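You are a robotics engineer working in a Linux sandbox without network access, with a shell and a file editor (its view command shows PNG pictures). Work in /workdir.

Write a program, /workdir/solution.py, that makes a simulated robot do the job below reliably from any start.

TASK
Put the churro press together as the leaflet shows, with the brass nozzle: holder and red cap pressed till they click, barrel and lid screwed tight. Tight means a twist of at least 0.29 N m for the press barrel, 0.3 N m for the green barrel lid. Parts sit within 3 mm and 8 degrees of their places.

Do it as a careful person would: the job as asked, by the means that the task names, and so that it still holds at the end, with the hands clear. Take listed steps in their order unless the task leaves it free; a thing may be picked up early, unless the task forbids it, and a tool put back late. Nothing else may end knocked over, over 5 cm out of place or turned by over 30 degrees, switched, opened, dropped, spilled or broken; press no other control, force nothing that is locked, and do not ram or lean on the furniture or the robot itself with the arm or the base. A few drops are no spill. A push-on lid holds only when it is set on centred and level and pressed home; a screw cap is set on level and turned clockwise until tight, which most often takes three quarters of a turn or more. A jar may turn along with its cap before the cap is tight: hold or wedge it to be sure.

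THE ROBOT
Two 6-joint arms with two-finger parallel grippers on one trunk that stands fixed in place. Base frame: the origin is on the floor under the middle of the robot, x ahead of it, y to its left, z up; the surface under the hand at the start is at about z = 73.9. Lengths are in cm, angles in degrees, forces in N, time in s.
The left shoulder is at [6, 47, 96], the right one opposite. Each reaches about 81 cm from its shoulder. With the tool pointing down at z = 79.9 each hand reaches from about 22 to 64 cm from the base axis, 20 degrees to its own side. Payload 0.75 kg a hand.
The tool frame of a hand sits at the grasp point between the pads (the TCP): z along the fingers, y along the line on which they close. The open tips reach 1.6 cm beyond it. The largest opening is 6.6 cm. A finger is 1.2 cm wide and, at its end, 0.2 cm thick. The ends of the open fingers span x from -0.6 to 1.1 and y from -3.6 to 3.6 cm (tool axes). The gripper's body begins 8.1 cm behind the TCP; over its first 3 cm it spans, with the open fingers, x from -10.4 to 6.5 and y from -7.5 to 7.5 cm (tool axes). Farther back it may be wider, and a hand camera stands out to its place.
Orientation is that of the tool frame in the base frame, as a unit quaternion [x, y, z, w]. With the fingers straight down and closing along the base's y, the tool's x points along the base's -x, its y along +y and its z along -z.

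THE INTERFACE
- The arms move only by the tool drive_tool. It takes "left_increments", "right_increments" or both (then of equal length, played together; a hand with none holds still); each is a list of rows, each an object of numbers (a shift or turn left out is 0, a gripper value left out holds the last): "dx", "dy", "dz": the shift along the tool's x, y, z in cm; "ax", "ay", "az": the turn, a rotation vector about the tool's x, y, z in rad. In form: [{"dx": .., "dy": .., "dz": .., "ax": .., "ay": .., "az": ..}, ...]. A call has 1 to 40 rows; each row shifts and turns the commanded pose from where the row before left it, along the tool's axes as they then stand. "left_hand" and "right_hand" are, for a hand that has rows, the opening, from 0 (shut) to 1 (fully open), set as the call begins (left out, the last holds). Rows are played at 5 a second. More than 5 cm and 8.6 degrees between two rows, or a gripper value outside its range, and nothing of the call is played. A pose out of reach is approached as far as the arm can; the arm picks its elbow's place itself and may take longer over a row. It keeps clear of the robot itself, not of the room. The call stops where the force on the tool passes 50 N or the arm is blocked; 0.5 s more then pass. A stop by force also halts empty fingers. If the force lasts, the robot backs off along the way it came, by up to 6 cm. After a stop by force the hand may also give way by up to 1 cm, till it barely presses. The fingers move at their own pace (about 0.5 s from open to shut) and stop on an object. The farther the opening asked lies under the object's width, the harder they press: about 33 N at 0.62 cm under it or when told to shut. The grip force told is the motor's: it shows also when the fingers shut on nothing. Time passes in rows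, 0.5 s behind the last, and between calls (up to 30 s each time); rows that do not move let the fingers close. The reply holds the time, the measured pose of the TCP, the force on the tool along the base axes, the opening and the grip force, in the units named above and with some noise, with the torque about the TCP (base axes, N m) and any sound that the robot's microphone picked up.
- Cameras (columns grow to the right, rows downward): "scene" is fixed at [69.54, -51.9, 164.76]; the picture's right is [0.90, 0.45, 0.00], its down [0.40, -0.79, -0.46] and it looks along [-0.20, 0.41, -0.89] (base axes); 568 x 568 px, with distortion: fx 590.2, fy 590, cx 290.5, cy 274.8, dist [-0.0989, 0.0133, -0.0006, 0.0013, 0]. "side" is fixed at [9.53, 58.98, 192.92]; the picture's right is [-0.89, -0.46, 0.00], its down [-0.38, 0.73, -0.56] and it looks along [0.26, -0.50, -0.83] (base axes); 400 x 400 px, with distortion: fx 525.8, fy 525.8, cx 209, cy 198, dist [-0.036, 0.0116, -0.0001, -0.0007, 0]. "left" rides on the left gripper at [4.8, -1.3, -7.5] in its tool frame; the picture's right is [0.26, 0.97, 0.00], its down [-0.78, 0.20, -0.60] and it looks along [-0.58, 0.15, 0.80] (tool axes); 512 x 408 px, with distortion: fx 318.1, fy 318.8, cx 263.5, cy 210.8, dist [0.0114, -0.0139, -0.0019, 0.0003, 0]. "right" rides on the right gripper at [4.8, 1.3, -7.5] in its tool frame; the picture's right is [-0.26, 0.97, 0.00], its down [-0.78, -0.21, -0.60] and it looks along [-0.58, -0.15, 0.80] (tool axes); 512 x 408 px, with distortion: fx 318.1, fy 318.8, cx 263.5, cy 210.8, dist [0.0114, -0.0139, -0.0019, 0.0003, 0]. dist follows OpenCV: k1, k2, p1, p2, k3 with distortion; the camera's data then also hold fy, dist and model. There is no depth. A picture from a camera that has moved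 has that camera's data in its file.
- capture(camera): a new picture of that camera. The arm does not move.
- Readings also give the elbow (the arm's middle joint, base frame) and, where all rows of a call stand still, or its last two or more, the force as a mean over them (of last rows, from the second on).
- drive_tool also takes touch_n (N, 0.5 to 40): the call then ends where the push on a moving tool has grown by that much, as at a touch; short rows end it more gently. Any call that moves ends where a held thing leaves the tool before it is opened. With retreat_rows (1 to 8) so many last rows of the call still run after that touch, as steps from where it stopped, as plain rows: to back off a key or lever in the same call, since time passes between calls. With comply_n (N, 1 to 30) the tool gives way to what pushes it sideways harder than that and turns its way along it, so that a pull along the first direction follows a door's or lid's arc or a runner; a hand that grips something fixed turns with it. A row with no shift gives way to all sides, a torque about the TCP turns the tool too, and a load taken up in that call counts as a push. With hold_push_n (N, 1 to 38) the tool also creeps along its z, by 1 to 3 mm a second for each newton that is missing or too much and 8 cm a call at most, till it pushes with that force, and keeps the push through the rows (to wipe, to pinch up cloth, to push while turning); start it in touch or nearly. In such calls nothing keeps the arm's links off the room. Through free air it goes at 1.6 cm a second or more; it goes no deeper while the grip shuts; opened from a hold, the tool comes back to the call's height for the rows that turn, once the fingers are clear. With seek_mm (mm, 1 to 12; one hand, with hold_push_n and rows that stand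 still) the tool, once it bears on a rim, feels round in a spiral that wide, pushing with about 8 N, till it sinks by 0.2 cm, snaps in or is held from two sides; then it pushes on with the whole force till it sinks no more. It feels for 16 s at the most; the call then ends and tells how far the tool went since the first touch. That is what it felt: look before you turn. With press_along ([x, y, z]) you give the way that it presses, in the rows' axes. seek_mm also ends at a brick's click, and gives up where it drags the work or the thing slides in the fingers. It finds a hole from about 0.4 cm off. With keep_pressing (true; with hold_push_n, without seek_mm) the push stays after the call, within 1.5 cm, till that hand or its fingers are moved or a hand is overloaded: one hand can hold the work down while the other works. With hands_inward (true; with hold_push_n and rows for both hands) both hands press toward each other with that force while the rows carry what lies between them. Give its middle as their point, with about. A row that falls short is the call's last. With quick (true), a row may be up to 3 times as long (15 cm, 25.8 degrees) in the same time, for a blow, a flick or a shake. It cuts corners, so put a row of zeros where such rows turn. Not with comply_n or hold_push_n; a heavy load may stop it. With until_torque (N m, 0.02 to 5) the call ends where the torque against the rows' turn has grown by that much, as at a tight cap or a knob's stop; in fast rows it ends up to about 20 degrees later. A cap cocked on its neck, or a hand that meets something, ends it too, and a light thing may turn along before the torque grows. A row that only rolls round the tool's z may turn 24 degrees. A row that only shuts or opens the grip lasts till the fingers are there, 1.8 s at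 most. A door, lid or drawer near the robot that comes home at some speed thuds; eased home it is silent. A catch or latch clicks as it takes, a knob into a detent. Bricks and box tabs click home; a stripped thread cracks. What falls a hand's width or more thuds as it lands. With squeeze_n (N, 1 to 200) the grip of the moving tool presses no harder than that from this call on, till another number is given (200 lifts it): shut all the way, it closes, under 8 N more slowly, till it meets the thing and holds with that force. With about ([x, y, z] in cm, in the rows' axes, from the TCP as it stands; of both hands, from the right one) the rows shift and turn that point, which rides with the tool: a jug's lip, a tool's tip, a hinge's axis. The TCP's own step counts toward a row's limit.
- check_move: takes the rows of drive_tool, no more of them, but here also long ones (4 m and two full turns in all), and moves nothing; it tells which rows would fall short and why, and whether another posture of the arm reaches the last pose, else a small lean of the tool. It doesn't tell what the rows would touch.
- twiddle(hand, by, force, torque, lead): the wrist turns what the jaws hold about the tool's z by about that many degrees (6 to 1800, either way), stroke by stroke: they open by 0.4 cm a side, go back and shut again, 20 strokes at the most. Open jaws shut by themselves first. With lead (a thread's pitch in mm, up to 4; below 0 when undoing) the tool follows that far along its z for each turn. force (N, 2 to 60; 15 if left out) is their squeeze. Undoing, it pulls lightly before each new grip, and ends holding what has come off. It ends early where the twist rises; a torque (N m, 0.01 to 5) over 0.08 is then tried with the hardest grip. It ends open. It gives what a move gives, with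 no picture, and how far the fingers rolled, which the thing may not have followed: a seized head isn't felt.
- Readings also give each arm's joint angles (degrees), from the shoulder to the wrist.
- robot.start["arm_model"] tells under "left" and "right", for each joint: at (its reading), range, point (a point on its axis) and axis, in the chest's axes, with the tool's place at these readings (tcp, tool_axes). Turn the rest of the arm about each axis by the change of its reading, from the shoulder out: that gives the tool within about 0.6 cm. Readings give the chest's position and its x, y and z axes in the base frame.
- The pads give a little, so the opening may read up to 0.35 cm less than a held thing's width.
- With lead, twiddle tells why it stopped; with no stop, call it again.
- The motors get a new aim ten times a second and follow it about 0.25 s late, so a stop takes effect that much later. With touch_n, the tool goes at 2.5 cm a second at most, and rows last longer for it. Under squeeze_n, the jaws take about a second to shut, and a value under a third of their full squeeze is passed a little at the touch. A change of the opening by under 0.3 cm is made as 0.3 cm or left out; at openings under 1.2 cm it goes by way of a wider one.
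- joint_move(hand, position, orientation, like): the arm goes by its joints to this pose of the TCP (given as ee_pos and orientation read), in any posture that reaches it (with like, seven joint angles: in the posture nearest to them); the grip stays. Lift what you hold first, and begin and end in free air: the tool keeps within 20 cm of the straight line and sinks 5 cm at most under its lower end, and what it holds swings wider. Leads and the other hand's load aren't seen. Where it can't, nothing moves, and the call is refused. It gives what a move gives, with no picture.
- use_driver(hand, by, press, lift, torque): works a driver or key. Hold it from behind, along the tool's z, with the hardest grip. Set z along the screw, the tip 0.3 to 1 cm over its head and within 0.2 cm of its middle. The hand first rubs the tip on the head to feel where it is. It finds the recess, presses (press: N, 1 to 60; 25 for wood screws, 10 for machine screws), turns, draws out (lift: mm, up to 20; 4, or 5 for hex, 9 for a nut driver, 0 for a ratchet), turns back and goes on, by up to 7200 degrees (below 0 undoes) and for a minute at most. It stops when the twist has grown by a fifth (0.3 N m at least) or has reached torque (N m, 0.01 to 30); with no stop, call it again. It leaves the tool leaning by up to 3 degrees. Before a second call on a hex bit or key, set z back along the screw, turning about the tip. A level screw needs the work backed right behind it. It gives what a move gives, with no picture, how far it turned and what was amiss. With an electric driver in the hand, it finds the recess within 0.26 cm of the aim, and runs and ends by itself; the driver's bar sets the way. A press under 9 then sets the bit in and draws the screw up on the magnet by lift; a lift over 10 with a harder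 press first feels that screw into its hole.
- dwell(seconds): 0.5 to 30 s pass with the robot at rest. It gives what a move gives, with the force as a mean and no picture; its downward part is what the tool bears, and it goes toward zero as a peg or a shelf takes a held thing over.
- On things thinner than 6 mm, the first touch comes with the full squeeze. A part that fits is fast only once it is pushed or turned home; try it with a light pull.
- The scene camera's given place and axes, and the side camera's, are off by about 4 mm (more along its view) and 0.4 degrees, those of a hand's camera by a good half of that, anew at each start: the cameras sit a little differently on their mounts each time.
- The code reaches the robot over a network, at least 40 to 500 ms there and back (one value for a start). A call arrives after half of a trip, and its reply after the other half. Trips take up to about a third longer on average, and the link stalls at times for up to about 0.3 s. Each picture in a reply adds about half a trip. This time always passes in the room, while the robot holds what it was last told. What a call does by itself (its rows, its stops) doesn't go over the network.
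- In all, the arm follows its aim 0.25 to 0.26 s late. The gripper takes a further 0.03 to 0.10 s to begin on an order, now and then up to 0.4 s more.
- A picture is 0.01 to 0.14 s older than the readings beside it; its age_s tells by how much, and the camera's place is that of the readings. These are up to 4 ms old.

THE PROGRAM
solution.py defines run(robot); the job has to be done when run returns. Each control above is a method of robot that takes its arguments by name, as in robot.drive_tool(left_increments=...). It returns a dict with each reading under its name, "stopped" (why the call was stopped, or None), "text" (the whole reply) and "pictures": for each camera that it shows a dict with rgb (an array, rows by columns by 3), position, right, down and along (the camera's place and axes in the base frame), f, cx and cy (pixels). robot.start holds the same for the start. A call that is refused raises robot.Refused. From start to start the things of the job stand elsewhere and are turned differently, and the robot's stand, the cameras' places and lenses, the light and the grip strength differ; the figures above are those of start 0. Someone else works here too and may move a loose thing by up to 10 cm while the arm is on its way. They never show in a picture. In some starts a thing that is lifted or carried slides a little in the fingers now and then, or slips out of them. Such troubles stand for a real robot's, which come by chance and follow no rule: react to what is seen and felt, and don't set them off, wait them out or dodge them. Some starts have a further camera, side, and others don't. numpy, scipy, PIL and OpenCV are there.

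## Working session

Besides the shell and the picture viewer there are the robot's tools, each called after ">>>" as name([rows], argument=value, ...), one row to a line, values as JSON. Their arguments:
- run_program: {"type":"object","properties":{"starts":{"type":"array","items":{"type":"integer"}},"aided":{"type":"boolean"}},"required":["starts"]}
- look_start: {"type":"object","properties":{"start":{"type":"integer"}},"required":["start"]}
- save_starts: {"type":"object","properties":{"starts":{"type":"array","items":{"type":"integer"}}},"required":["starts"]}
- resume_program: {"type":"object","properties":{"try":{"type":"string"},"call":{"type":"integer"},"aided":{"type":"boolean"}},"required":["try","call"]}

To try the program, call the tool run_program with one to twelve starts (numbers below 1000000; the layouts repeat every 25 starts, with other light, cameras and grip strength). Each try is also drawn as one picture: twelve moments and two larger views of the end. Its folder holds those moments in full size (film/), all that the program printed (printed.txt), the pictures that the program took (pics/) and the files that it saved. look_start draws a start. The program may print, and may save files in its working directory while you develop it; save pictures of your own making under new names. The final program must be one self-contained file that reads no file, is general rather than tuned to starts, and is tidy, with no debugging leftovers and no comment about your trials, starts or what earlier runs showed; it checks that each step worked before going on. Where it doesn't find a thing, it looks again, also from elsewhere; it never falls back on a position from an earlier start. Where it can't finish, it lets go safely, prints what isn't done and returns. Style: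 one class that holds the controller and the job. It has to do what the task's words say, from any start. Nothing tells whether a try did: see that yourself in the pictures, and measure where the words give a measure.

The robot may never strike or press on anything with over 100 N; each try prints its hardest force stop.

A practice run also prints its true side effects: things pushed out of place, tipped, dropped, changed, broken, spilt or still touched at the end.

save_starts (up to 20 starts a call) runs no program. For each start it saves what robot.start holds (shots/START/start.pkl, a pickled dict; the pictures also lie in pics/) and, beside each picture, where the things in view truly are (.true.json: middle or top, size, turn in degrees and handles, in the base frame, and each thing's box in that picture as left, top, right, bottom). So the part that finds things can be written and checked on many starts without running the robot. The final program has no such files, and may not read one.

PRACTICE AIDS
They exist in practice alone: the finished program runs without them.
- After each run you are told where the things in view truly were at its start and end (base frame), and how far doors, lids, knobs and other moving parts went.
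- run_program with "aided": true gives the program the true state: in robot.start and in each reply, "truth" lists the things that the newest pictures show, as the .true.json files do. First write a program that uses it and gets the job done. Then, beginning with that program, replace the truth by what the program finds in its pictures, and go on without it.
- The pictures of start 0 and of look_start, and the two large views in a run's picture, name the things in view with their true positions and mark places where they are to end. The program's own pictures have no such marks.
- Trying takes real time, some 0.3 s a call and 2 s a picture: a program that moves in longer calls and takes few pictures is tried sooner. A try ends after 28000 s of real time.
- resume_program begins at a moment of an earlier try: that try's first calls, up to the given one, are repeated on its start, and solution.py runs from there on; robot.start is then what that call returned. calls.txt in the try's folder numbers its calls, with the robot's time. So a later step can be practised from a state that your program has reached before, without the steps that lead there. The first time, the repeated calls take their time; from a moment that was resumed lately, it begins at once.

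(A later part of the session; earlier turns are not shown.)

```bash
cd /workdir && cat src/00_head.py src/10_geom.py src/12_shapes.py src/14_parts.py src/20_arm.py
```

```text
"""Puts the churro press together. Lengths are in cm, angles in radians, poses are 4x4 matrices."""
import contextlib
import itertools
from collections import namedtuple
from types import SimpleNamespace

import cv2
import numpy as np
from scipy.spatial.transform import Rotation

DEG = np.pi / 180
X, Y, Z = np.eye(3)
HANDS = ("left", "right")
OTHER = {"left": "right", "right": "left"}
SIDE = {"left": 1, "right": -1}

# The arm: link lengths, joint ranges, and the band of friction within which a joint doesn't follow its motor.
UPPER_ARM, FOREARM, WRIST_TO_TCP, FULL_OPENING = np.array([5.955, 0, 30]), 30.0, 19.975, 6.6
JOINT_LOW = np.array([-170, -100, 17, -165, -100, -168]) * DEG
JOINT_HIGH = np.array([170, 66, 170, 165, 121, 168]) * DEG
FRICTION_BAND = np.array([0.3, 0.7, 0.4, 0.13, 0.14, 0.35]) * DEG
DROOP = np.array([0, 0.145, 0.1, 0.8, 0.9, 0]) * DEG  # for each N m of the arm's weight
STIFFNESS = np.array([100, 250, 250, 50, 50, 50])  # N m for each radian

# Spread of what is calibrated for each arm: joint offsets, the camera's shift and turn on its mount,
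# the shoulder's shift and lean, and the sag of three links for each N m.
ERROR_SPREAD = np.r_[[2.5 * DEG] * 6, [0.25] * 3, [0.3 * DEG] * 3, [0.06] * 3, [0.1 * DEG] * 2, [0.1 * DEG] * 3]

TIGHT, FIRM = 0.3, 0.7  # N m: the twist that the task asks for, and the twist at which screwing ends.
TRAY_FLOOR = 0.6
TRIES = 4
SITE = (30.6, -2.5)  # With the stand's middle here, both hands reach the press from straight above.

# The leaflet's steps. A part is centred on another, so high over the table. So far above its seat it first meets the
# press, and so far above it it is let go. It is gripped where it has this width, with the fingertips at this level.
Step = namedtuple("Step", "on height entry rest width tips")
STEPS = dict(
    pan=Step("stand", 1.62, 0.75, 0, 2.1, 0.9),
    holder=Step("stand", 6.87, 1.83, 0.9, 4.8, 2.0),
    nozzle=Step("holder", 6.42, 3.85, 0, 3.6, 4.0),
    seal=Step("holder", 10.25, 0.87, 0.45, 0.45, 0.47),
    barrel=Step("holder", 9.0, 2.15, 0.68, 4.9, 8.5),
    plunger=Step("barrel", 11.12, 9.4, 0.1, 1.2, 9.6),
    lid=Step("barrel", 19.28, 5.55, 0.62, 5.75, 0.25),
    disc=Step("plunger", 22.25, 2.6, 0.15, 5.5, 0.25),
    cap=Step("plunger", 23.95, 0.9, 0.25, 2.15, 0.25))
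PRESSED, SCREWED = ("holder", "cap"), ("barrel", "lid")


def unit(v):
    v = np.asarray(v, float)
    return v / np.maximum(np.linalg.norm(v, axis=-1, keepdims=True), 1e-12)


def rotation(vector):
    return cv2.Rodrigues(np.asarray(vector, float))[0]


def rotation_vector(matrix):
    return Rotation.from_matrix(matrix).as_rotvec()


def turn_onto(a, b):
    """The least rotation that takes the unit vector a to b."""
    axis = np.cross(a, b)
    return rotation(unit(axis if np.linalg.norm(axis) > 1e-9 else np.cross(a, [0.6, 0.8, 0.01])) * angle_between(a, b))


def angle_between(a, b):
    return np.arctan2(np.linalg.norm(np.cross(a, b)), np.dot(a, b))


def wrap(angle):
    return (angle + np.pi) % (2 * np.pi) - np.pi


def heading(angle):
    return np.array([np.cos(angle), np.sin(angle), 0])


def frame(position=(0, 0, 0), axes=np.eye(3)):
    pose = np.eye(4)
    pose[:3, :3], pose[:3, 3] = axes, position
    return pose


def inverse(pose):
    return frame(-pose[:3, :3].T @ pose[:3, 3], pose[:3, :3].T)


def carry(pose, points):
    return np.asarray(points, float) @ pose[:3, :3].T + pose[:3, 3]


def shifted(pose, shift):
    return frame(pose[:3, 3] + shift, pose[:3, :3])


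def backed(pose, distance):
    """A tool's pose, drawn back along its fingers."""
    return shifted(pose, -distance * pose[:3, 2])


def spun(pose, angle):
    return pose @ frame(axes=rotation(Z * angle))


def yaw_of(pose):
    return np.arctan2(pose[1, 0] - pose[0, 1], pose[0, 0] + pose[1, 1])


def tool_axes(yaw, lean=0.0, toward=None):
    """Fingers down, the camera looking toward yaw; then the fingers lean toward the given heading."""
    toward = yaw if toward is None else toward
    return rotation(np.cross(heading(toward), Z) * lean) @ rotation(Z * yaw) @ np.diag([-1.0, 1, -1])


class Setback(Exception):
    """A step didn't go as planned."""


# ---------------------------------------------------------------------- shapes

def solid(profile, hidden=(), centre=(0, 0), half=(0, 0)):
    """A profile of (radius, height) points, counter-clockwise, swept round a rectangle or, by default, an axis.

    The hidden points close the profile, but aren't looked for in pictures. The solid holds a raster of the
    distance to its surface, and pieces of edge: their places, directions, two faces' normals, and sharpness.
    """
    outline = np.array(list(profile) + list(hidden), float)
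    low, high = np.array([0, outline[:, 1].min()]) - 1, outline.max(0) + 1
    filled = np.zeros(np.ceil((high - low) / 0.02).astype(int)[::-1], np.uint8)
    mirrored = np.where((outline == 0) & [True, False], -1, outline)
    cv2.fillPoly(filled, [np.round((mirrored - low) / 0.02).astype(np.int32)], 1)
    raster = 0.02 * (cv2.distanceTransform(1 - filled, cv2.DIST_L2, 5) - cv2.distanceTransform(filled, cv2.DIST_L2, 5))

    pitch = max(0.22, 0.03 * np.hypot(*half))
    steps = int(np.ceil(outline[:, 0].max() * np.pi / 2 / pitch))
    sides = unit(np.roll(outline, -1, 0) - outline) @ [[0, -1], [1, 0]]
    rows = []

    def piece(base, angle, point, direction, one, two):
        place = np.r_[centre + base, point[1]] + point[0] * heading(angle)
        rows.append(np.r_[place, direction, one, two, one @ two < 0.85])

    def normal(side, angle):
        return sides[side, 0] * heading(angle) + sides[side, 1] * Z

    corners = np.array([(1, 1), (-1, 1), (-1, -1), (1, -1)]) * half
    for quarter, i in itertools.product(range(4), range(len(profile))):
        start, corner, before = quarter * np.pi / 2, corners[quarter], corners[quarter - 1]
        straight, bent = int(np.linalg.norm(corner - before) / pitch), round(outline[i, 0] * np.pi / 2 / pitch)
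        stations = [(before + (corner - before) * (k + 0.5) / straight, start) for k in range(straight)]
        stations += [(corner, start + np.pi / 2 * (k + 0.5) / bent) for k in range(bent)]
        for base, angle in stations if outline[i, 0] > 0 else ():
            piece(base, angle, outline[i], heading(angle + np.pi / 2), normal(i - 1, angle), normal(i, angle))
        if i + 1 < len(profile) and sides[i, 0] > 0.3:
            run, facet = outline[i + 1] - outline[i], np.pi / 2 / steps
            count = round(np.linalg.norm(run) / pitch)
            for k, j in itertools.product(range(steps), range(count)):
                angle = start + (k + 0.5) * facet
                piece(corner, angle, outline[i] + run * (j + 0.5) / count, unit(run[0] * heading(angle) + run[1] * Z),
                      normal(i, angle - facet / 2), normal(i, angle + facet / 2))
    return SimpleNamespace(centre=np.array(centre, float), half=np.array(half, float), low=low, high=high,
                           raster=raster, edges=np.array(rows).reshape(-1, 13))


def box(x, y, z, seen=True):
    """A box between the given bounds."""
    upper, lower = [(0.1, z[0]), (0.1, z[1])], [(0, z[1]), (0, z[0])]
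    return solid(*((upper, lower) if seen else ((), upper + lower)), centre=(np.mean(x), np.mean(y)),
                 half=(np.ptp(x) / 2 - 0.1, np.ptp(y) / 2 - 0.1))


def distance_to(solids, points):
    """The signed distance of points from the solids, in their frame."""
    distance = np.full(points.shape[:-1], np.inf)
    for s in solids:
        flat = np.maximum(np.abs(points[..., :2] - s.centre) - s.half, 0)
        radius, height = np.hypot(flat[..., 0], flat[..., 1]), points[..., 2]
        r, z = np.minimum(radius, s.high[0] - 0.04), np.clip(height, s.low[1], s.high[1] - 0.04)
        near = s.raster[((z - s.low[1]) / 0.02 + 0.5).astype(int), ((r - s.low[0]) / 0.02 + 0.5).astype(int)]
        beyond = np.hypot(radius - r, height - z)
        distance = np.minimum(distance, near + np.where(beyond > 0, np.hypot(beyond + 0.7, 0.7) - 0.99, 0))
    return distance


def shape(*solids, colour=None, above=-np.inf, turns=1, lying=None):
    """A thing made of solids. Its colour, log(R/G) and log(B/G), shows above some height; turns tells how many
    headings of it look different in a search; lying is the tilt, in degrees, at which it lies on its side."""
    edges = np.vstack([s.edges[distance_to([o for o in solids if o is not s], s.edges[:, :3]) > -0.05] for s in solids])
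    inside = (edges[:, :3] - 0.2 * unit(edges[:, 6:9] + edges[:, 9:12]))[edges[:, 2] > above]
    middle = (edges[:, :3].min(0) + edges[:, :3].max(0)) / 2
    return SimpleNamespace(solids=solids, edges=edges, spots=few(inside, 24), middle=middle, colour=colour, turns=turns,
                           lying=lying, height=2 * middle[2], size=np.linalg.norm(edges[:, :3] - middle, axis=1).max())


def few(rows, count):
    """At most so many of the rows, picked evenly."""
    return rows if len(rows) <= count else rows[(np.arange(count) * 0.618034 % 1 * len(rows)).astype(int)]


def grid(*spans):
    return np.stack(np.meshgrid(*spans, indexing="ij"), -1).reshape(-1, len(spans))


def press_parts():
    """The things on the table. Each frame lies in the thing's underside, the stand's on the axis of its ring."""
    red, green, blue, steel = (0.95, -0.4), (-0.3, -0.3), (-0.22, 0.12), (0.07, -0.17)
    nozzle = solid([(0.8, 0), (1.1, 1), (1.1, 3.85), (1.8, 3.85), (1.8, 4.7), (1.2, 4.7)], [(1.2, 4.3), (0, 4.3), (0, 0)])

    def tray(length):
        return solid([(1, 0), (1, 1.2)], [(0.5, 1.2), (0.5, TRAY_FLOOR), (0, TRAY_FLOOR), (0, 0)], half=(10, length / 2 - 1))

    return dict(
        stand=shape(
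            solid([(1.7, 0.4), (1.7, 1.45), (1.5, 1.62)], [(0, 1.62), (0, 0.4)], (1.02, 0), (6.8, 5.3)),
            solid([(3.73, 6.65), (3.73, 8.7), (2.48, 8.7), (2.48, 6.65)]),
            box((-6.2, 4.6), (4.58, 5.3), (1.6, 2.35)), box((-6.2, 4.6), (-5.3, -4.58), (1.6, 2.35)),
            box((4.1, 4.6), (-4.7, 4.7), (1.6, 2.35)),
            box((5.2, 8.3), (-1.95, 1.95), (1.5, 7.8), seen=False), box((3.3, 6), (-1.6, 1.6), (6.6, 7.8), seen=False),
            colour=green, turns=48),
        left_tray=shape(tray(27), box((-6, 8), (-9.5, -3.5), (0.5, 4.6)), colour=blue, turns=72),
        right_tray=shape(tray(29), colour=blue, turns=72),
        pan=shape(
            solid([(0.8, 0.05), (0.8, 1.5), (0.62, 1.5)], [(0.62, 0.2), (0, 0.2), (0, 0)], (0, 0), (4.2, 3.7)),
            box((-8.6, -5.15), (-1, 1), (0.35, 2.72)), colour=steel, turns=40),
        barrel=shape(
            solid([(2.5, 0), (2.83, 0), (2.83, 2.3), (2.45, 2.7), (2.45, 11.5), (2.15, 11.5)], [(2.15, 2.3), (2.5, 2.3)]),
            colour=steel, lying=92.5),
        lid=shape(
            solid([(2.5, 0), (2.87, 0), (2.87, 1.4), (2.6, 1.7), (1.1, 1.7), (1.1, 2.1), (0.67, 2.1)], [(0.67, 1.3), (2.5, 1.3)]),
            colour=green),
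        disc=shape(solid([(2.55, 0), (2.8, 0.3), (2.8, 1.2), (2.4, 1.55), (0.45, 1.6)], [(0.45, 0)]), colour=(0.25, -0.22)),
        seal=shape(solid([(2.35, 0), (2.35, 0.9), (1.9, 0.9), (1.9, 0)]), colour=red),
        cap=shape(solid([(1.1, 0), (1.1, 1.0), (0.9, 1.4), (0.5, 1.6)], [(0, 1.6), (0, 1), (0.4, 1), (0.4, 0)]),
                  colour=red, lying=90),
        holder=shape(
            solid([(2.4, 0), (2.4, 3.4), (1.35, 3.4), (1.2, 3.25)], [(1.2, 0)]),
            box((-0.5, 0.5), (2.3, 3.6), (0.9, 1.7)), box((-0.5, 0.5), (-3.6, -2.3), (0.9, 1.7)),
            colour=steel, turns=24, lying=90),
        plunger=shape(
            solid([(2.05, 0), (2.05, 1.3), (0.9, 1.3), (0.6, 1.8), (0.6, 11.3), (0.4, 11.3), (0.4, 13.7)], [(0, 13.7), (0, 0)]),
            colour=steel, lying=97.6),
        steel_nozzle=shape(nozzle, colour=steel, above=4.5),
        nozzle=shape(nozzle, colour=(0.27, -0.68), above=4.5, lying=76),
        leaflet=shape(box((-0.3, 12), (-25, 25), (-5, 29))),
        platform=shape(box((-20, 17.5), (-60, 60), (0, 8.5))))


def finger_corners(opening):
    """The corners of the two fingers' hulls in the tool's frame."""
    corners = np.array([(x, y, 1.6) for x in (-0.1, 1.1) for y in (0, 0.25)]
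                       + [(x, y, -5.3) for x in (-3.4, 2.6) for y in (0.4, 2.4)]) + opening / 2 * Y
    return corners, corners * [1, -1, 1]


def hand_balls(hand, opening):
    """Rows of x, y, z and radius, in the tool's frame, that cover the fingers, the palm, the camera and the wrist."""
    fingers = np.array([(1 - s) * ((1 - t) * c[i] + t * c[i + 2]) + s * ((1 - t) * c[i + 4] + t * c[i + 6])
                        for c in finger_corners(opening) for i in (0, 1)
                        for s in np.linspace(0, 1, 8) ** 1.5 for t in (0, 0.5, 1)])
    return np.vstack([np.c_[fingers, np.zeros(len(fingers))],
                      grid([-2.2, 1.4], np.array([-1, 1]) * (opening / 2 + 1.4), [-6.7], [1.3]),
                      grid([-2.5, 0, 2.5], np.linspace(-6.5, 6.5, 7), [-9.2], [1.2]),
                      grid([-9, -7, -5], [-2, 0, 2], [-9.6, -12], [1.5]),
                      grid([0], [0], [-14, -17, -20], [4.5]), [[4.8, -1.3 * SIDE[hand], -8.3, 2.8]]])


class ChurroPress:
    """The controller of both arms, the sight, and the job."""

    def __init__(self, robot):
        self.robot, self.state = robot, robot.start
        self.shoulder = {h: np.array(robot.start["arm_model"][h]["point"][1]) + 96 * Z for h in HANDS}
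        self.error = {h: np.zeros(len(ERROR_SPREAD)) for h in HANDS}
        self.aim = {h: self.reading(h) for h in HANDS}
        self.bias, self.band = {h: np.zeros(6) for h in HANDS}, {h: FRICTION_BAND for h in HANDS}
        self.table, self.cloud, self.views, self.matches = 74.0, None, [], []
        self.parts, self.things, self.held = press_parts(), {}, {h: None for h in HANDS}
        self.done, self.doubted, self.clicks = [], [], 0

    # ------------------------------------------------------------------ kinematics

    def links(self, hand, q):
        """The tool's pose, and each joint's axis and a point on it."""
        turn, point, axes, points = np.eye(3), self.shoulder[hand], [], []
        reaches = (0 * Z, UPPER_ARM, 0 * Z, FOREARM * Z, 0 * Z, WRIST_TO_TCP * Z)
        for angle, axis, reach in zip(q, (Z, Y, Y, Z, Y, Z), reaches):
            axes.append(turn @ axis)
            points.append(point)
            turn = turn @ rotation(axis * angle)
            point = point + turn @ reach
        return frame(point, turn), np.array(axes), np.array(points)

    def forward(self, hand, q):
        return self.links(hand, q)[0]

    def solve(self, hand, pose, near):
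        """Joint angles for a pose, unwrapped to lie next to the given ones; an overstretched elbow is straight."""
        x, y, z = pose[:3, 3] - WRIST_TO_TCP * pose[:3, 2] - self.shoulder[hand]
        upper, crook = np.linalg.norm(UPPER_ARM), np.arctan2(UPPER_ARM[0], UPPER_ARM[2])
        bend = np.arccos(np.clip((x * x + y * y + z * z - upper ** 2 - FOREARM ** 2) / (2 * upper * FOREARM), -1, 1))
        waist = np.arctan2(y, x)
        pitch = np.arctan2(np.hypot(x, y), z) - np.arctan2(FOREARM * np.sin(bend), upper + FOREARM * np.cos(bend))
        rest = rotation(-Y * (pitch + bend)) @ rotation(-Z * waist) @ pose[:3, :3]
        wrist = np.array([np.arctan2(rest[1, 2], rest[0, 2]), np.arccos(np.clip(rest[2, 2], -1, 1)),
                          np.arctan2(rest[2, 1], -rest[2, 0])])
        if abs(wrap(wrist[0] - near[3])) > np.pi / 2:
            wrist = wrist * [1, -1, 1] + [np.pi, 0, np.pi]
        return near + wrap(np.r_[waist, pitch - crook, bend + crook, wrist] - near)

    def joints(self, hand):
        mirror = -SIDE[hand]
        return np.array(self.state[hand + "_joint angles"])[[0, 1, 3, 4, 5, 6]] * DEG * [mirror, 1, 1, mirror, 1, mirror]

    def reading(self, hand):
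        return frame(self.state[hand + "_ee_pos"], Rotation.from_quat(self.state[hand + "_orientation"]).as_matrix())

    def weight_torques(self, hand, q):
        """The torque, in N m, that the arm's own weight puts on each joint."""
        pose, axes, points = self.links(hand, q)
        places = np.array([0.3 * points[1] + 0.7 * points[2], (points[2] + points[4]) / 2, points[4] + 8 * pose[:3, 2]])
        masses = np.triu([[0.8, 0.9, 1.0]] * 4)[[3, 0, 1, 2, 2, 3]]
        levers = masses @ places - masses.sum(1)[:, None] * points
        return 0.098 * (levers[:, 0] * axes[:, 1] - levers[:, 1] * axes[:, 0])

    def correction(self, hand, q, error=None):
        """The transform that takes the tool's pose as the motors tell it to its true pose."""
        error = self.error[hand] if error is None else error
        sag = error[[17, 17, 18, 19, 19, 19]] * self.weight_torques(hand, q)
        lean = rotation([error[15], error[16], 0])
        mount = frame(self.shoulder[hand] - lean @ self.shoulder[hand] + error[12:15], lean)
        return mount @ self.forward(hand, q + error[:6] + sag) @ inverse(self.forward(hand, q))

    def tool(self, hand):
        """The tool's true pose."""
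        return self.correction(hand, self.joints(hand)) @ self.reading(hand)

    def motor_angles(self, hand, pose, near):
        """The joint readings at which the tool truly has this pose."""
        q = self.solve(hand, pose, near + self.error[hand][:6]) - self.error[hand][:6]
        return self.solve(hand, inverse(self.correction(hand, q)) @ pose, q)

    @staticmethod
    def joint_margin(q):
        """How far the joints are from their limits and from a straight wrist."""
        return min(np.min(q - JOINT_LOW), np.min(JOINT_HIGH - q), q[4] - 8 * DEG)

    def posture(self, hand, pose):
        """Joint angles for a pose, with the wrist bent the usual way."""
        q = self.solve(hand, pose, np.zeros(6))
        q = q if q[4] > 0 else wrap(q * [1, 1, 1, 1, -1, 1] + [0, 0, 0, np.pi, 0, np.pi])
        return q - self.error[hand][:6]

    def reaches(self, hand, pose, margin=0.0):
        return self.joint_margin(self.posture(hand, pose)) > margin

    # ------------------------------------------------------------------ motion

    def call(self, name, **arguments):
        try:
            reply = getattr(self.robot, name)(**arguments)
        except self.robot.Refused as refusal:
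            raise Setback(f"the robot refused a call: {refusal}") from None
        if "left_ee_pos" in reply:
            self.state = reply
        self.clicks += sum("snap" in line or "click" in line for line in reply["text"].splitlines() if line.startswith("heard"))
        return reply

    def aim_anew(self, hand):
        """Aims the motors at where the arm is, so that the commanded pose, from which rows count, is known."""
        q, self.aim[hand] = self.joints(hand), self.reading(hand)
        aim = self.forward(hand, q + self.holding_lead(hand, q, 0 * Z))
        self.call("joint_move", hand=hand, position=aim[:3, 3].tolist(), like=list(self.state[hand + "_joint angles"]),
                  orientation=Rotation.from_matrix(aim[:3, :3]).as_quat().tolist())
        self.aim[hand] = aim

    def drive(self, hand, aims, **options):
        """Plays one row for each commanded pose, in calls of 40 rows. A stop, or a row that falls short, is a setback."""
        for first in range(0, len(aims), 40):
            poses = [self.aim[hand], *aims[first:first + 40]]
            steps = [inverse(a) @ b for a, b in zip(poses, poses[1:])]
            rows = [dict(zip(("dx", "dy", "dz", "ax", "ay", "az"), np.r_[s[:3, 3], rotation_vector(s[:3, :3])].round(6).tolist()))
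                    for s in steps]
            reply = self.call("drive_tool", **{hand + "_increments": rows}, **options)
            if reply["stopped"] or "out of reach" in reply["text"]:
                self.aim_anew(hand)
                raise Setback(f"the {hand} arm {reply['stopped'] or 'fell short'}")
            self.aim[hand] = poses[-1]

    def line(self, hand, goal, speed, start=None):
        """Joint angles along a straight way to the goal, rolling the way round that the wrist allows."""
        start, near = (self.tool(hand), self.joints(hand)) if start is None else (start, self.posture(hand, start))
        lean = rotation_vector(turn_onto(start[:3, 2], goal[:3, 2]))
        roll = rotation_vector((rotation(lean) @ start[:3, :3]).T @ goal[:3, :3])[2]
        shift = goal[:3, 3] - start[:3, 3]
        for spin in (roll, roll - np.copysign(2 * np.pi, roll)):
            count = max(np.linalg.norm(shift) / (0.2 * speed), np.hypot(np.linalg.norm(lean), spin) / (7 * DEG), 1)
            path = [near]
            for s in np.linspace(0, 1, int(np.ceil(count)) + 1)[1:]:
                axes = rotation(lean * s) @ start[:3, :3] @ rotation(Z * spin * s)
                path.append(self.motor_angles(hand, frame(start[:3, 3] + shift * s, axes), path[-1]))
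            if min(self.joint_margin(q) for q in path[1:]) > min(-2.5 * DEG, self.joint_margin(near) - DEG):
                return path[1:]
        raise Setback(f"the {hand} arm can't reach {goal[:3, 3].round(1)}")

    def holding_lead(self, hand, q, force):
        """How far each motor has to lead its joint to bear the arm and to make the tool exert a force."""
        tool, axes, points = self.links(hand, q)
        torques = 0.01 * np.cross(axes, tool[:3, 3] - points) @ force
        return self.bias[hand] - DROOP * self.weight_torques(hand, q) + torques / STIFFNESS

    def lead(self, hand):
        """The joint angles, and how far the motors lead them."""
        q = self.solve(hand, self.reading(hand), self.joints(hand))
        return q, self.solve(hand, self.aim[hand], q) - q

    def follow(self, hand, path, free=True, force=(0, 0, 0)):
        """Follows joint angles, each motor leading its joint by as much as weight and friction hold it back.

        A move through free air also teaches how much that is. If it ends far off, an overload has reset the motors' aim."""
        (begin, lead), band = self.lead(hand), self.band[hand]
        way, mark, aims = np.zeros(6), begin, []
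        for q in path:
            moved, bias = np.abs(q - mark) > np.array([0.04, 0.04, 0.06, 0.12, 0.1, 0.25]) * DEG, self.holding_lead(hand, q, force)
            way, mark = np.where(moved, np.sign(q - mark), way), np.where(moved, q, mark)
            lead = np.where(way == 0, np.clip(lead, bias - 0.7 * band, bias + 0.7 * band), bias + way * band)
            if not aims and len(path) > 1:
                aims.append(self.forward(hand, begin + lead))
            aims.append(self.forward(hand, q + lead))
        self.drive(hand, self.in_rows(self.aim[hand], aims))
        if free and np.linalg.norm((self.forward(hand, path[-1]) - self.reading(hand))[:3, 3]) > 2:
            self.aim_anew(hand)
            self.follow(hand, self.sweep(hand, path[-1:], 1.0), free=False)
        elif free:
            surprise = (self.lead(hand)[1] - lead) * np.abs(way)
            self.bias[hand] = np.clip(self.bias[hand] + 0.4 * surprise, -1.5 * DEG, 1.5 * DEG)
            self.band[hand] = np.clip(band + 0.12 * way * surprise, 0.4 * FRICTION_BAND, 2 * FRICTION_BAND)

    def strive(self, hand, pose, force=(0, 0, 0)):
        """Aims the motors at a pose, and as much farther as makes the tool exert about this force there."""
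        q = self.motor_angles(hand, pose, self.joints(hand))
        self.drive(hand, self.in_rows(self.aim[hand], [self.forward(hand, q + self.holding_lead(hand, q, force))]))

    @staticmethod
    def in_rows(start, aims):
        """The same poses, with more between them where a step would be too long for one row."""
        poses = []
        for aim in aims:
            shift, turn = aim[:3, 3] - start[:3, 3], rotation_vector(start[:3, :3].T @ aim[:3, :3])
            count = int(max(np.linalg.norm(shift) / 4.9, np.linalg.norm(turn) / (8.5 * DEG))) + 1
            poses += [frame(start[:3, 3] + shift * s, start[:3, :3] @ rotation(turn * s))
                      for s in np.arange(1, count + 1) / count]
            start = aim
        return poses

    def move(self, hand, *goals, speed=20.0, free=True):
        """Goes through the poses in straight lines and eases into the last."""
        path, start = [], None
        for goal in goals:
            path += self.line(hand, goal, speed, start)
            start = goal
        if speed > 4 and len(path) > 1:
            path[-1:] = [path[-1] + (path[-2] - path[-1]) * rest for rest in (0.35, 0.08, 0)]
        self.follow(hand, path, free)

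    def miss(self, hand, goal, point=(0, 0, 0)):
        """Where a point in the tool's frame should be, less where it is."""
        return carry(goal, point) - carry(self.tool(hand), point)

    def settle(self, hand, goal, within=0.07, point=(0, 0, 0), along=Z):
        """Corrects the pose till the point is in place: closely across the given direction, loosely along it."""
        for _ in range(7):
            miss = self.miss(hand, goal, point)
            turn = np.linalg.norm(rotation_vector(self.tool(hand)[:3, :3].T @ goal[:3, :3]))
            if np.linalg.norm(miss - 0.6 * along * (miss @ along)) < within and turn < max(0.6, 8 * within) * DEG:
                break
            self.move(hand, goal, speed=1.5)

    def advance(self, hand, goal, step=1.2):
        """Goes to the goal in short steps, and halts where something holds the tool up. Tells how far it fell short."""
        way = self.miss(hand, goal)
        for rest in np.linspace(1, 0, int(np.linalg.norm(way) / step) + 2)[1:]:
            stop = shifted(goal, -rest * way)
            self.move(hand, stop, speed=2, free=False)
            if 0.4 < self.miss(hand, stop) @ unit(way) < 0.9:
                self.move(hand, shifted(stop, 0.4 * unit(way)), speed=2, free=False)
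            if self.miss(hand, stop) @ unit(way) > 0.5:
                break
        return self.miss(hand, goal) @ unit(way)

    def grip(self, hand, opening, squeeze=200, wait=3):
        """Sets the opening, in cm, and tells the opening that is reached."""
        self.drive(hand, [self.aim[hand]] * wait, squeeze_n=squeeze,
                   **{hand + "_hand": float(np.clip(opening / FULL_OPENING, 0, 1))})
        return self.opening(hand)

    def opening(self, hand):
        return self.state[hand + "_gripper_width"]

    def park(self, hand):
        """Takes a hand out of the way, to where its camera watches the stand."""
        rest = frame([27, 36 * SIDE[hand], self.table + 30], tool_axes(-65 * DEG * SIDE[hand]))
        if np.linalg.norm(self.miss(hand, rest)) > 3:
            self.travel(hand, rest)
```

```bash
cd /workdir && cat src/30_calib.py src/40_fit.py
```

```text
    # ------------------------------------------------------------------ pictures and calibration

    def look(self, hand):
        """A picture of a hand's camera, without its lens's distortion, with the arm's readings."""
        picture = self.call("capture", camera=hand)["pictures"][hand]
        axes = Rotation.from_matrix(np.c_[picture["right"], picture["down"], picture["along"]]).as_matrix()
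        lens = np.array([[picture["f"], 0, picture["cx"]], [0, picture["fy"], picture["cy"]], [0, 0, 1]])
        rgb = np.asarray(picture["rgb"])
        maps = cv2.initUndistortRectifyMap(lens, np.array(picture["dist"], float), None, lens, rgb.shape[1::-1], cv2.CV_32F)
        view = SimpleNamespace(
            hand=hand, rgb=cv2.remap(rgb, *maps, cv2.INTER_CUBIC, borderMode=cv2.BORDER_REPLICATE), lens=lens,
            q=self.joints(hand), opening=self.opening(hand), read_tool=self.reading(hand),
            read_camera=frame(picture["position"], axes))
        view.camera, view.tool = self.true_poses(view)
        self.develop(view)
        return view

    def true_poses(self, view, error=None):
        error = self.error[view.hand] if error is None else error
        tool = self.correction(view.hand, view.q, error) @ view.read_tool
        mount = inverse(view.read_tool) @ view.read_camera
        return tool @ frame(mount[:3, 3] + error[6:9], rotation(error[9:12]) @ mount[:3, :3]), tool

    @staticmethod
    def project(view, points):
        """Pixels of points; those behind the camera land far outside the picture."""
        local = (points - view.camera[:3, 3]) @ (view.camera[:3, :3] @ view.lens.T)
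        return np.where(local[..., 2:] > 0.5, local[..., :2] / np.maximum(local[..., 2:], 0.5), -1e4)

    @staticmethod
    def rays(view, pixels):
        """Directions of pixels in the camera's own frame."""
        return unit(np.c_[pixels, np.ones(len(pixels))] @ np.linalg.inv(view.lens).T)

    def add_to_calibration(self, view):
        """Matches the view's features with those of the views before it."""
        grey = cv2.cvtColor(view.rgb, cv2.COLOR_RGB2GRAY)
        lit = cv2.erode((cv2.blur(grey, (9, 9)) > 40).astype(np.uint8), np.ones((5, 5)))
        points, marks = cv2.SIFT_create(1200, contrastThreshold=0.012).detectAndCompute(grey, lit)
        if len(points) < 20:
            return
        view.marks = np.sqrt(marks / marks.sum(1, keepdims=True)).astype(np.float32)
        view.rays = self.rays(view, np.array([p.pt for p in points]) - 0.25)
        for index, other in enumerate(self.views):
            likeness, rows = view.marks @ other.marks.T, np.arange(len(view.marks))
            best = likeness.argmax(1)
            first, mutual = likeness[rows, best], likeness.argmax(0)[best] == rows
            likeness[rows, best] = 0
            pairs = np.flatnonzero(mutual & (1 - first < 0.6 * (1 - likeness.max(1))))
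            if len(pairs) < 10 or np.linalg.norm(view.camera[:3, 3] - other.camera[:3, 3]) < 2:
                continue
            a, b = view.rays[pairs], other.rays[best[pairs]]
            keep = cv2.findEssentialMat(a[:, :2] / a[:, 2:], b[:, :2] / b[:, 2:], np.eye(3), cv2.RANSAC, 0.99, 0.005)[1]
            if keep is not None and keep.sum() >= 10:
                keep = keep.ravel() > 0
                self.matches.append(np.c_[np.tile([len(self.views), index], (keep.sum(), 1)), a[keep], b[keep]])
        self.views.append(view)

    def calibrate(self):
        """Finds each arm's errors such that matched rays meet, and the table's height from where they meet."""
        if len(self.matches) < 12:
            raise Setback("the pictures share too few features to calibrate the arms")
        matches = np.vstack(self.matches)
        one, two = matches[:, :2].T.astype(int)
        arm = np.array([HANDS.index(view.hand) for view in self.views])
        errors, size = np.array([self.error[h] for h in HANDS]), len(ERROR_SPREAD)

        def cameras(values):
            return np.array([self.true_poses(view, values[a])[0] for view, a in zip(self.views, arm)])

        def misses(poses):
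            u = np.einsum("nij,nj->ni", poses[one, :3, :3], matches[:, 2:5])
            v = np.einsum("nij,nj->ni", poses[two, :3, :3], matches[:, 5:8])
            base = poses[two, :3, 3] - poses[one, :3, 3]
            a, b, across = np.cross(base, u), np.cross(v, base), np.cross(u, v)
            pixels = 318 * (a * v).sum(1) / np.sqrt((a * a).sum(1) + (b * b).sum(1))
            points = poses[one, :3, 3] - u * ((b * across).sum(1) / ((across * across).sum(1) + 1e-9))[:, None]
            return pixels, points, np.linalg.norm(across, axis=1)

        for step, scale in enumerate((20, 10, 5, 2.5, 1.2, 0.7, 0.5, 0.5, 0.5, 0.5, 0.5)):
            poses = cameras(errors)
            pixels, points, parallax = misses(poses)
            if step in (0, 3, 6):
                slopes, rises = np.zeros((2, len(pixels), 2, size))
                for k in range(size):
                    nudged = cameras(errors + 0.01 * ERROR_SPREAD * (np.arange(size) == k))
                    for a in (0, 1):
                        changed = misses(np.where((arm == a)[:, None, None], nudged, poses))
                        slopes[:, a, k], rises[:, a, k] = 100 * (changed[0] - pixels), 100 * (changed[1] - points)[:, 2]
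                slopes, rises = slopes.reshape(len(pixels), -1), rises.reshape(len(pixels), -1)
            weight = 1 / (1 + (pixels / scale) ** 2) / (2 * scale) ** 2
            normal = slopes.T @ (slopes * weight[:, None]) + np.eye(2 * size)
            gradient = slopes.T @ (weight * pixels) + (errors / ERROR_SPREAD).ravel()
            if step >= 7:
                sound = (np.abs(pixels) < 0.7) & (parallax > 0.2)
                self.table = self.lowest_level(points[sound, 2])
                level = sound & (np.abs(points[:, 2] - self.table) < 0.25)
                rise, height = rises[level] - rises[level].mean(0), points[level, 2] - points[level, 2].mean()
                normal, gradient = normal + rise.T @ rise / 0.3 ** 2, gradient + rise.T @ height / 0.3 ** 2
            errors = errors - np.linalg.solve(normal, gradient).reshape(2, size) * ERROR_SPREAD
        if np.median(np.abs(pixels)) > 0.6:
            raise Setback("the calibration of the arms doesn't fit the pictures")
        self.error = dict(zip(HANDS, errors))
        for view in self.views:
            view.camera, view.tool = self.true_poses(view)
        pixels, points, parallax = misses(cameras(errors))
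        self.cloud = points[(np.abs(pixels) < 0.7) & (parallax > 0.2)]
        self.table = self.lowest_level(self.cloud[:, 2])

    @staticmethod
    def lowest_level(heights):
        """The lowest height near the table's at which many points lie."""
        levels = np.arange(71, 77, 0.02)
        count = np.exp(-0.5 * ((heights[:, None] - levels) / 0.08) ** 2).sum(0)
        peaks = np.flatnonzero((count > 0.3 * count.max()) & (count >= np.roll(count, -1)))
        return levels[peaks[0]]

    def view_from(self, hand, target, distance, axes):
        """A list of the view, if it can be had, with the target in the clear middle of the picture."""
        sight = np.array([4.8, -1.3 * SIDE[hand], -7.5]) + distance * unit([-0.36, 0.13 * SIDE[hand], 0.92])
        pose = self.within_reach(hand, frame(target - axes @ sight, axes))
        if pose is None or self.clearance(hand, [pose], FULL_OPENING).min() < 2:
            return []
        self.travel(hand, pose)
        return [self.look(hand)]

    def views_of(self, hand, target, distance, slants=((-70, 0), (0, 10), (70, 0))):
        """Views of a place from slants: pairs of a turn off the arm's own bearing and a lean, in degrees."""
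        x, y, _ = target - self.shoulder[hand]
        self.park(OTHER[hand])
        return [view for turn, lean in np.array(slants) * DEG
                for view in self.view_from(hand, target, distance, tool_axes(np.arctan2(y, x) + turn, lean))]

    def survey(self):
        """Both hands look the table over from varied postures. The first such views also calibrate the arms."""
        stations = ((52, 42, 40, 10, 5, 0), (52, 36, 36, 65, -15, 90), (55, 34, 38, -55, 20, -80),
                    (56, 22, 36, 0, 15, -10), (50, 20, 33, -90, 0, 0), (54, 8, 38, -45, 22, -40),
                    (50, 0, 37, -5, 20, -70), (46, 12, 34, 40, 8, 20), (36, 2, 33, -105, 15, -70))
        views, farther = [], len(self.views) / 9 if self.cloud is None else 5 * ("barrel" in self.done)
        for hand in HANDS:
            self.park(hand)
        for hand, side in SIDE.items():
            for x, y, distance, yaw, lean, toward in stations:
                axes = tool_axes(side * yaw * DEG, lean * DEG, side * toward * DEG)
                views += self.view_from(hand, np.array([x, side * y, self.table + 2]), distance + farther, axes)
            self.park(hand)
        if self.cloud is None:
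            for view in views:
                self.add_to_calibration(view)
            self.calibrate()
        return views

    # ------------------------------------------------------------------ fitting shapes to pictures

    def develop(self, view):
        """Adds to a view where the fingers leave it clear, its colour gradients as a tensor in units of its grain,
        its edges as blurred waves of their direction, and its chroma."""
        tone = cv2.GaussianBlur(np.sqrt(view.rgb / np.float32(255)), (0, 0), 0.7)
        dx, dy = cv2.Scharr(tone, -1, 1, 0), cv2.Scharr(tone, -1, 0, 1)
        tensor = np.dstack([(dx * dx).sum(2), (dx * dy).sum(2), (dy * dy).sum(2)])
        view.clear = np.zeros(tone.shape[:2], np.uint8)
        view.clear[4:-4, 4:-4] = 1
        for corners in finger_corners(view.opening):
            hull = cv2.convexHull(self.project(view, carry(view.tool, corners)).astype(np.int32))
            cv2.fillConvexPoly(view.clear, hull, 0)
        grain = np.percentile((tensor[..., 0] + tensor[..., 2])[view.clear > 0], 30)
        view.tensor = tensor = tensor / np.float32(0.05 + 4 * grain)
        cos, sin = tensor[..., 0] - tensor[..., 2], 2 * tensor[..., 1]
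        power, angle = np.hypot(cos, sin), np.arctan2(sin, cos) / 2
        pixels, across = np.indices(power.shape)[::-1].transpose(1, 2, 0), np.dstack([np.cos(angle), np.sin(angle)])
        beside = [cv2.remap(power, (pixels + way * across).astype(np.float32), None, cv2.INTER_LINEAR) for way in (1, -1)]
        thin = (power >= np.maximum(*beside)) * view.clear * power / (power + 2)
        waves = [cv2.GaussianBlur(thin * wave(n * angle), (0, 0), 1.8) * 4.5 for n in (2, 4) for wave in (np.cos, np.sin)]
        view.waves = np.dstack(waves) / np.maximum(cv2.GaussianBlur(thin, (0, 0), 1.8) * 4.5, 1)[..., None]
        logs = np.log(cv2.blur(view.rgb, (3, 3)) + np.float32(8))
        view.chroma = logs[..., ::2] - logs[..., 1:2]

    @staticmethod
    def at_pixels(picture, pixels):
        """The picture's values at the pixels, or zero outside it."""
        pixels = pixels.astype(np.float32)
        return cv2.remap(picture, pixels, None, cv2.INTER_NEAREST) if pixels.ndim == 3 \
            else cv2.remap(picture, pixels[None], None, cv2.INTER_NEAREST)[0]

    @staticmethod
    def outline(part, eye):
        """The pieces of edge that stand out when a part is seen from this place in its frame."""
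        sight = eye - part.edges[:, :3]
        one, two = (sight * part.edges[:, 6:9]).sum(1) > 0, (sight * part.edges[:, 9:12]).sum(1) > 0
        return part.edges[(one != two) | (one & (part.edges[:, 12] > 0))]

    def hidden(self, points, eye, scene):
        """Which points the things of the scene, pairs of a name and a pose, hide from the eye."""
        hidden = np.zeros(len(points), bool)
        for name, pose in scene:
            local, solids = carry(inverse(pose), points), self.parts[name].solids
            way, gone, left = unit(carry(inverse(pose), eye) - local), np.full(len(points), 0.15), np.flatnonzero(~hidden)
            while len(left):
                gap = distance_to(solids, local[left] + way[left] * gone[left, None])
                hidden[left[gap < -0.04]] = True
                gone[left] += np.maximum(gap, 0.15)
                left = left[(gap >= -0.04) & (gone[left] < np.minimum(np.linalg.norm(eye - points[left], axis=1), 25))]
        return hidden

    def evidence(self, name, pose, view, scene, reach):
        """For each piece of edge in sight: the picture's edges across it, within reach in pixels, how far it moves
        across when the part is shifted or turned about its middle, and how much it counts."""
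        part, eye = self.parts[name], view.camera[:3, 3]
        edges = self.outline(part, carry(inverse(pose), eye))
        points, tangents = carry(pose, edges[:, :3]), edges[:, 3:6] @ pose[:3, :3].T
        seen = self.at_pixels(view.clear, self.project(view, points)) > 0
        seen[seen] = ~self.hidden(points[seen], eye, [(name, pose), *scene])
        if seen.sum() < 8:
            return None
        points, pixels = points[seen], self.project(view, points[seen])
        along = (self.project(view, points + 0.01 * tangents[seen]) - pixels) * 100
        across = unit(along) @ [[0, 1], [-1, 0]]
        shift = np.stack([((self.project(view, points + 0.01 * axis) - pixels) * across).sum(1) * 100 for axis in (X, Y, Z)], 1)
        spots = pixels[:, None] + across[:, None] * np.arange(-reach, reach + 0.1, 0.5)[:, None]
        tensor = cv2.remap(view.tensor, spots.astype(np.float32), None, cv2.INTER_CUBIC)
        u, v = across[:, :1], across[:, 1:]
        power = np.maximum(tensor[..., 0] * u * u + 2 * tensor[..., 1] * u * v + tensor[..., 2] * v * v, 0)
        peak = (power > np.roll(power, 1, 1)) & (power >= np.roll(power, -1, 1)) & (self.at_pixels(view.clear, spots) > 0)
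        aligned = np.clip(power / (np.abs(tensor[..., 0] + tensor[..., 2]) + 1e-6), 0, 1) ** 8
        return SimpleNamespace(
            pixels=pixels, peaks=(peak * aligned * power / (power + 1))[:, 1:-1],
            slopes=np.c_[shift, np.cross(points - carry(pose, part.middle), shift)],
            weight=np.linalg.norm(along, axis=1) / np.linalg.norm(shift, axis=1))

    def fit(self, name, pose, views, doubt, scene=(), axes=np.eye(3)):
        """Fits a part's edges to the views. Its pose is known within doubt: three shifts and three turns, in these axes.

        The result tells the pose, the share of the edges that the pictures bear out, and how many were in sight."""
        middle, moved, spread = self.parts[name].middle, np.zeros(6), np.kron(np.eye(2), axes) / np.maximum(doubt, 1e-5)
        prior = spread @ spread.T
        for blurs in ((2.0, 1.5, 1.2), (1.2, 1.0, 0.8), (0.8, 0.7, 0.7)):
            reach = int(4 * blurs[0]) + 1
            found = [e for e in (self.evidence(name, pose, view, scene, reach) for view in views) if e]
            if not found:
                return SimpleNamespace(pose=pose, score=0.0, count=0)
            peaks, slopes, weight = (np.concatenate([getattr(e, key) for e in found]) for key in ("peaks", "slopes", "weight"))
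            offsets, step = np.arange(-reach, reach + 0.1, 0.5)[1:-1], np.zeros(6)
            for blur in np.repeat(blurs, 3):
                pull = peaks * np.exp(-0.5 * ((offsets - (slopes @ step)[:, None]) / blur) ** 2)
                support = pull.sum(1)
                trust = weight * support / (support + 0.15) / (2 * blur) ** 2
                normal = slopes.T @ (slopes * trust[:, None]) + prior
                step = np.linalg.solve(normal, slopes.T @ (trust * (pull @ offsets) / (support + 1e-9)) - prior @ moved)
            centre, turn = carry(pose, middle), rotation(step[3:])
            pose, moved = frame(centre + step[:3] - turn @ centre, turn) @ pose, moved + step
        borne_out = (peaks * np.exp(-0.5 * ((offsets - (slopes @ step)[:, None]) / 1.2) ** 2)).max(1)
        return SimpleNamespace(pose=pose, score=borne_out @ weight / weight.sum(), count=len(weight))

    def match(self, name, pose, shifts, views, scene=None, pieces=90):
        """How well a part's edges, and how well its colour, agree with the views at each of these shifts from the pose."""
        part, sums = self.parts[name], np.zeros((4, len(shifts)))
        colour_range = np.float32([0.25, 0.35 + 0.8 * part.colour[0] ** 4])
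        for view in views:
            eye, basis = view.camera[:3, 3], (view.camera[:3, :3] @ view.lens.T).astype(np.float32)
            spots = carry(pose, part.spots)
            if not self.at_pixels(view.clear, self.project(view, spots + few(shifts, 5)[:, None])).any():
                continue
            edges = few(self.outline(part, carry(inverse(pose), eye)), pieces)
            if scene is not None:
                edges = edges[~self.hidden(carry(pose, edges[:, :3]), eye, [(name, pose), *scene])]
            points, tangents = carry(pose, edges[:, :3]), edges[:, 3:6] @ pose[:3, :3].T
            along = self.project(view, points + 0.01 * tangents) - self.project(view, points)
            angle = np.arctan2(along[:, 0], -along[:, 1])
            local = (np.vstack([spots, points]) - eye).astype(np.float32) @ basis + (shifts.astype(np.float32) @ basis)[:, None]
            pixels = local[..., :2] / np.maximum(local[..., 2:], 0.5)
            clear, count = self.at_pixels(view.clear, pixels), len(spots)
            off = (self.at_pixels(view.chroma, pixels[:, :count]) - np.float32(part.colour)) / colour_range
            sums[2] += (clear[:, :count] / (1 + off[..., 0] ** 4 + off[..., 1] ** 4)).sum(1)
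            sums[3] += clear[:, :count].sum(1)
            if len(points):
                waves = np.stack([wave(n * angle) for n in (2, 4) for wave in (np.cos, np.sin)], 1).astype(np.float32)
                sums[0] += self.at_pixels(view.waves, pixels[:, count:]).reshape(len(shifts), -1) @ waves.ravel() / 2
                sums[1] += clear[:, count:].sum(1)
        return sums[0] / (sums[1] + 0.5 * pieces), sums[2] / (sums[3] + 6)
```

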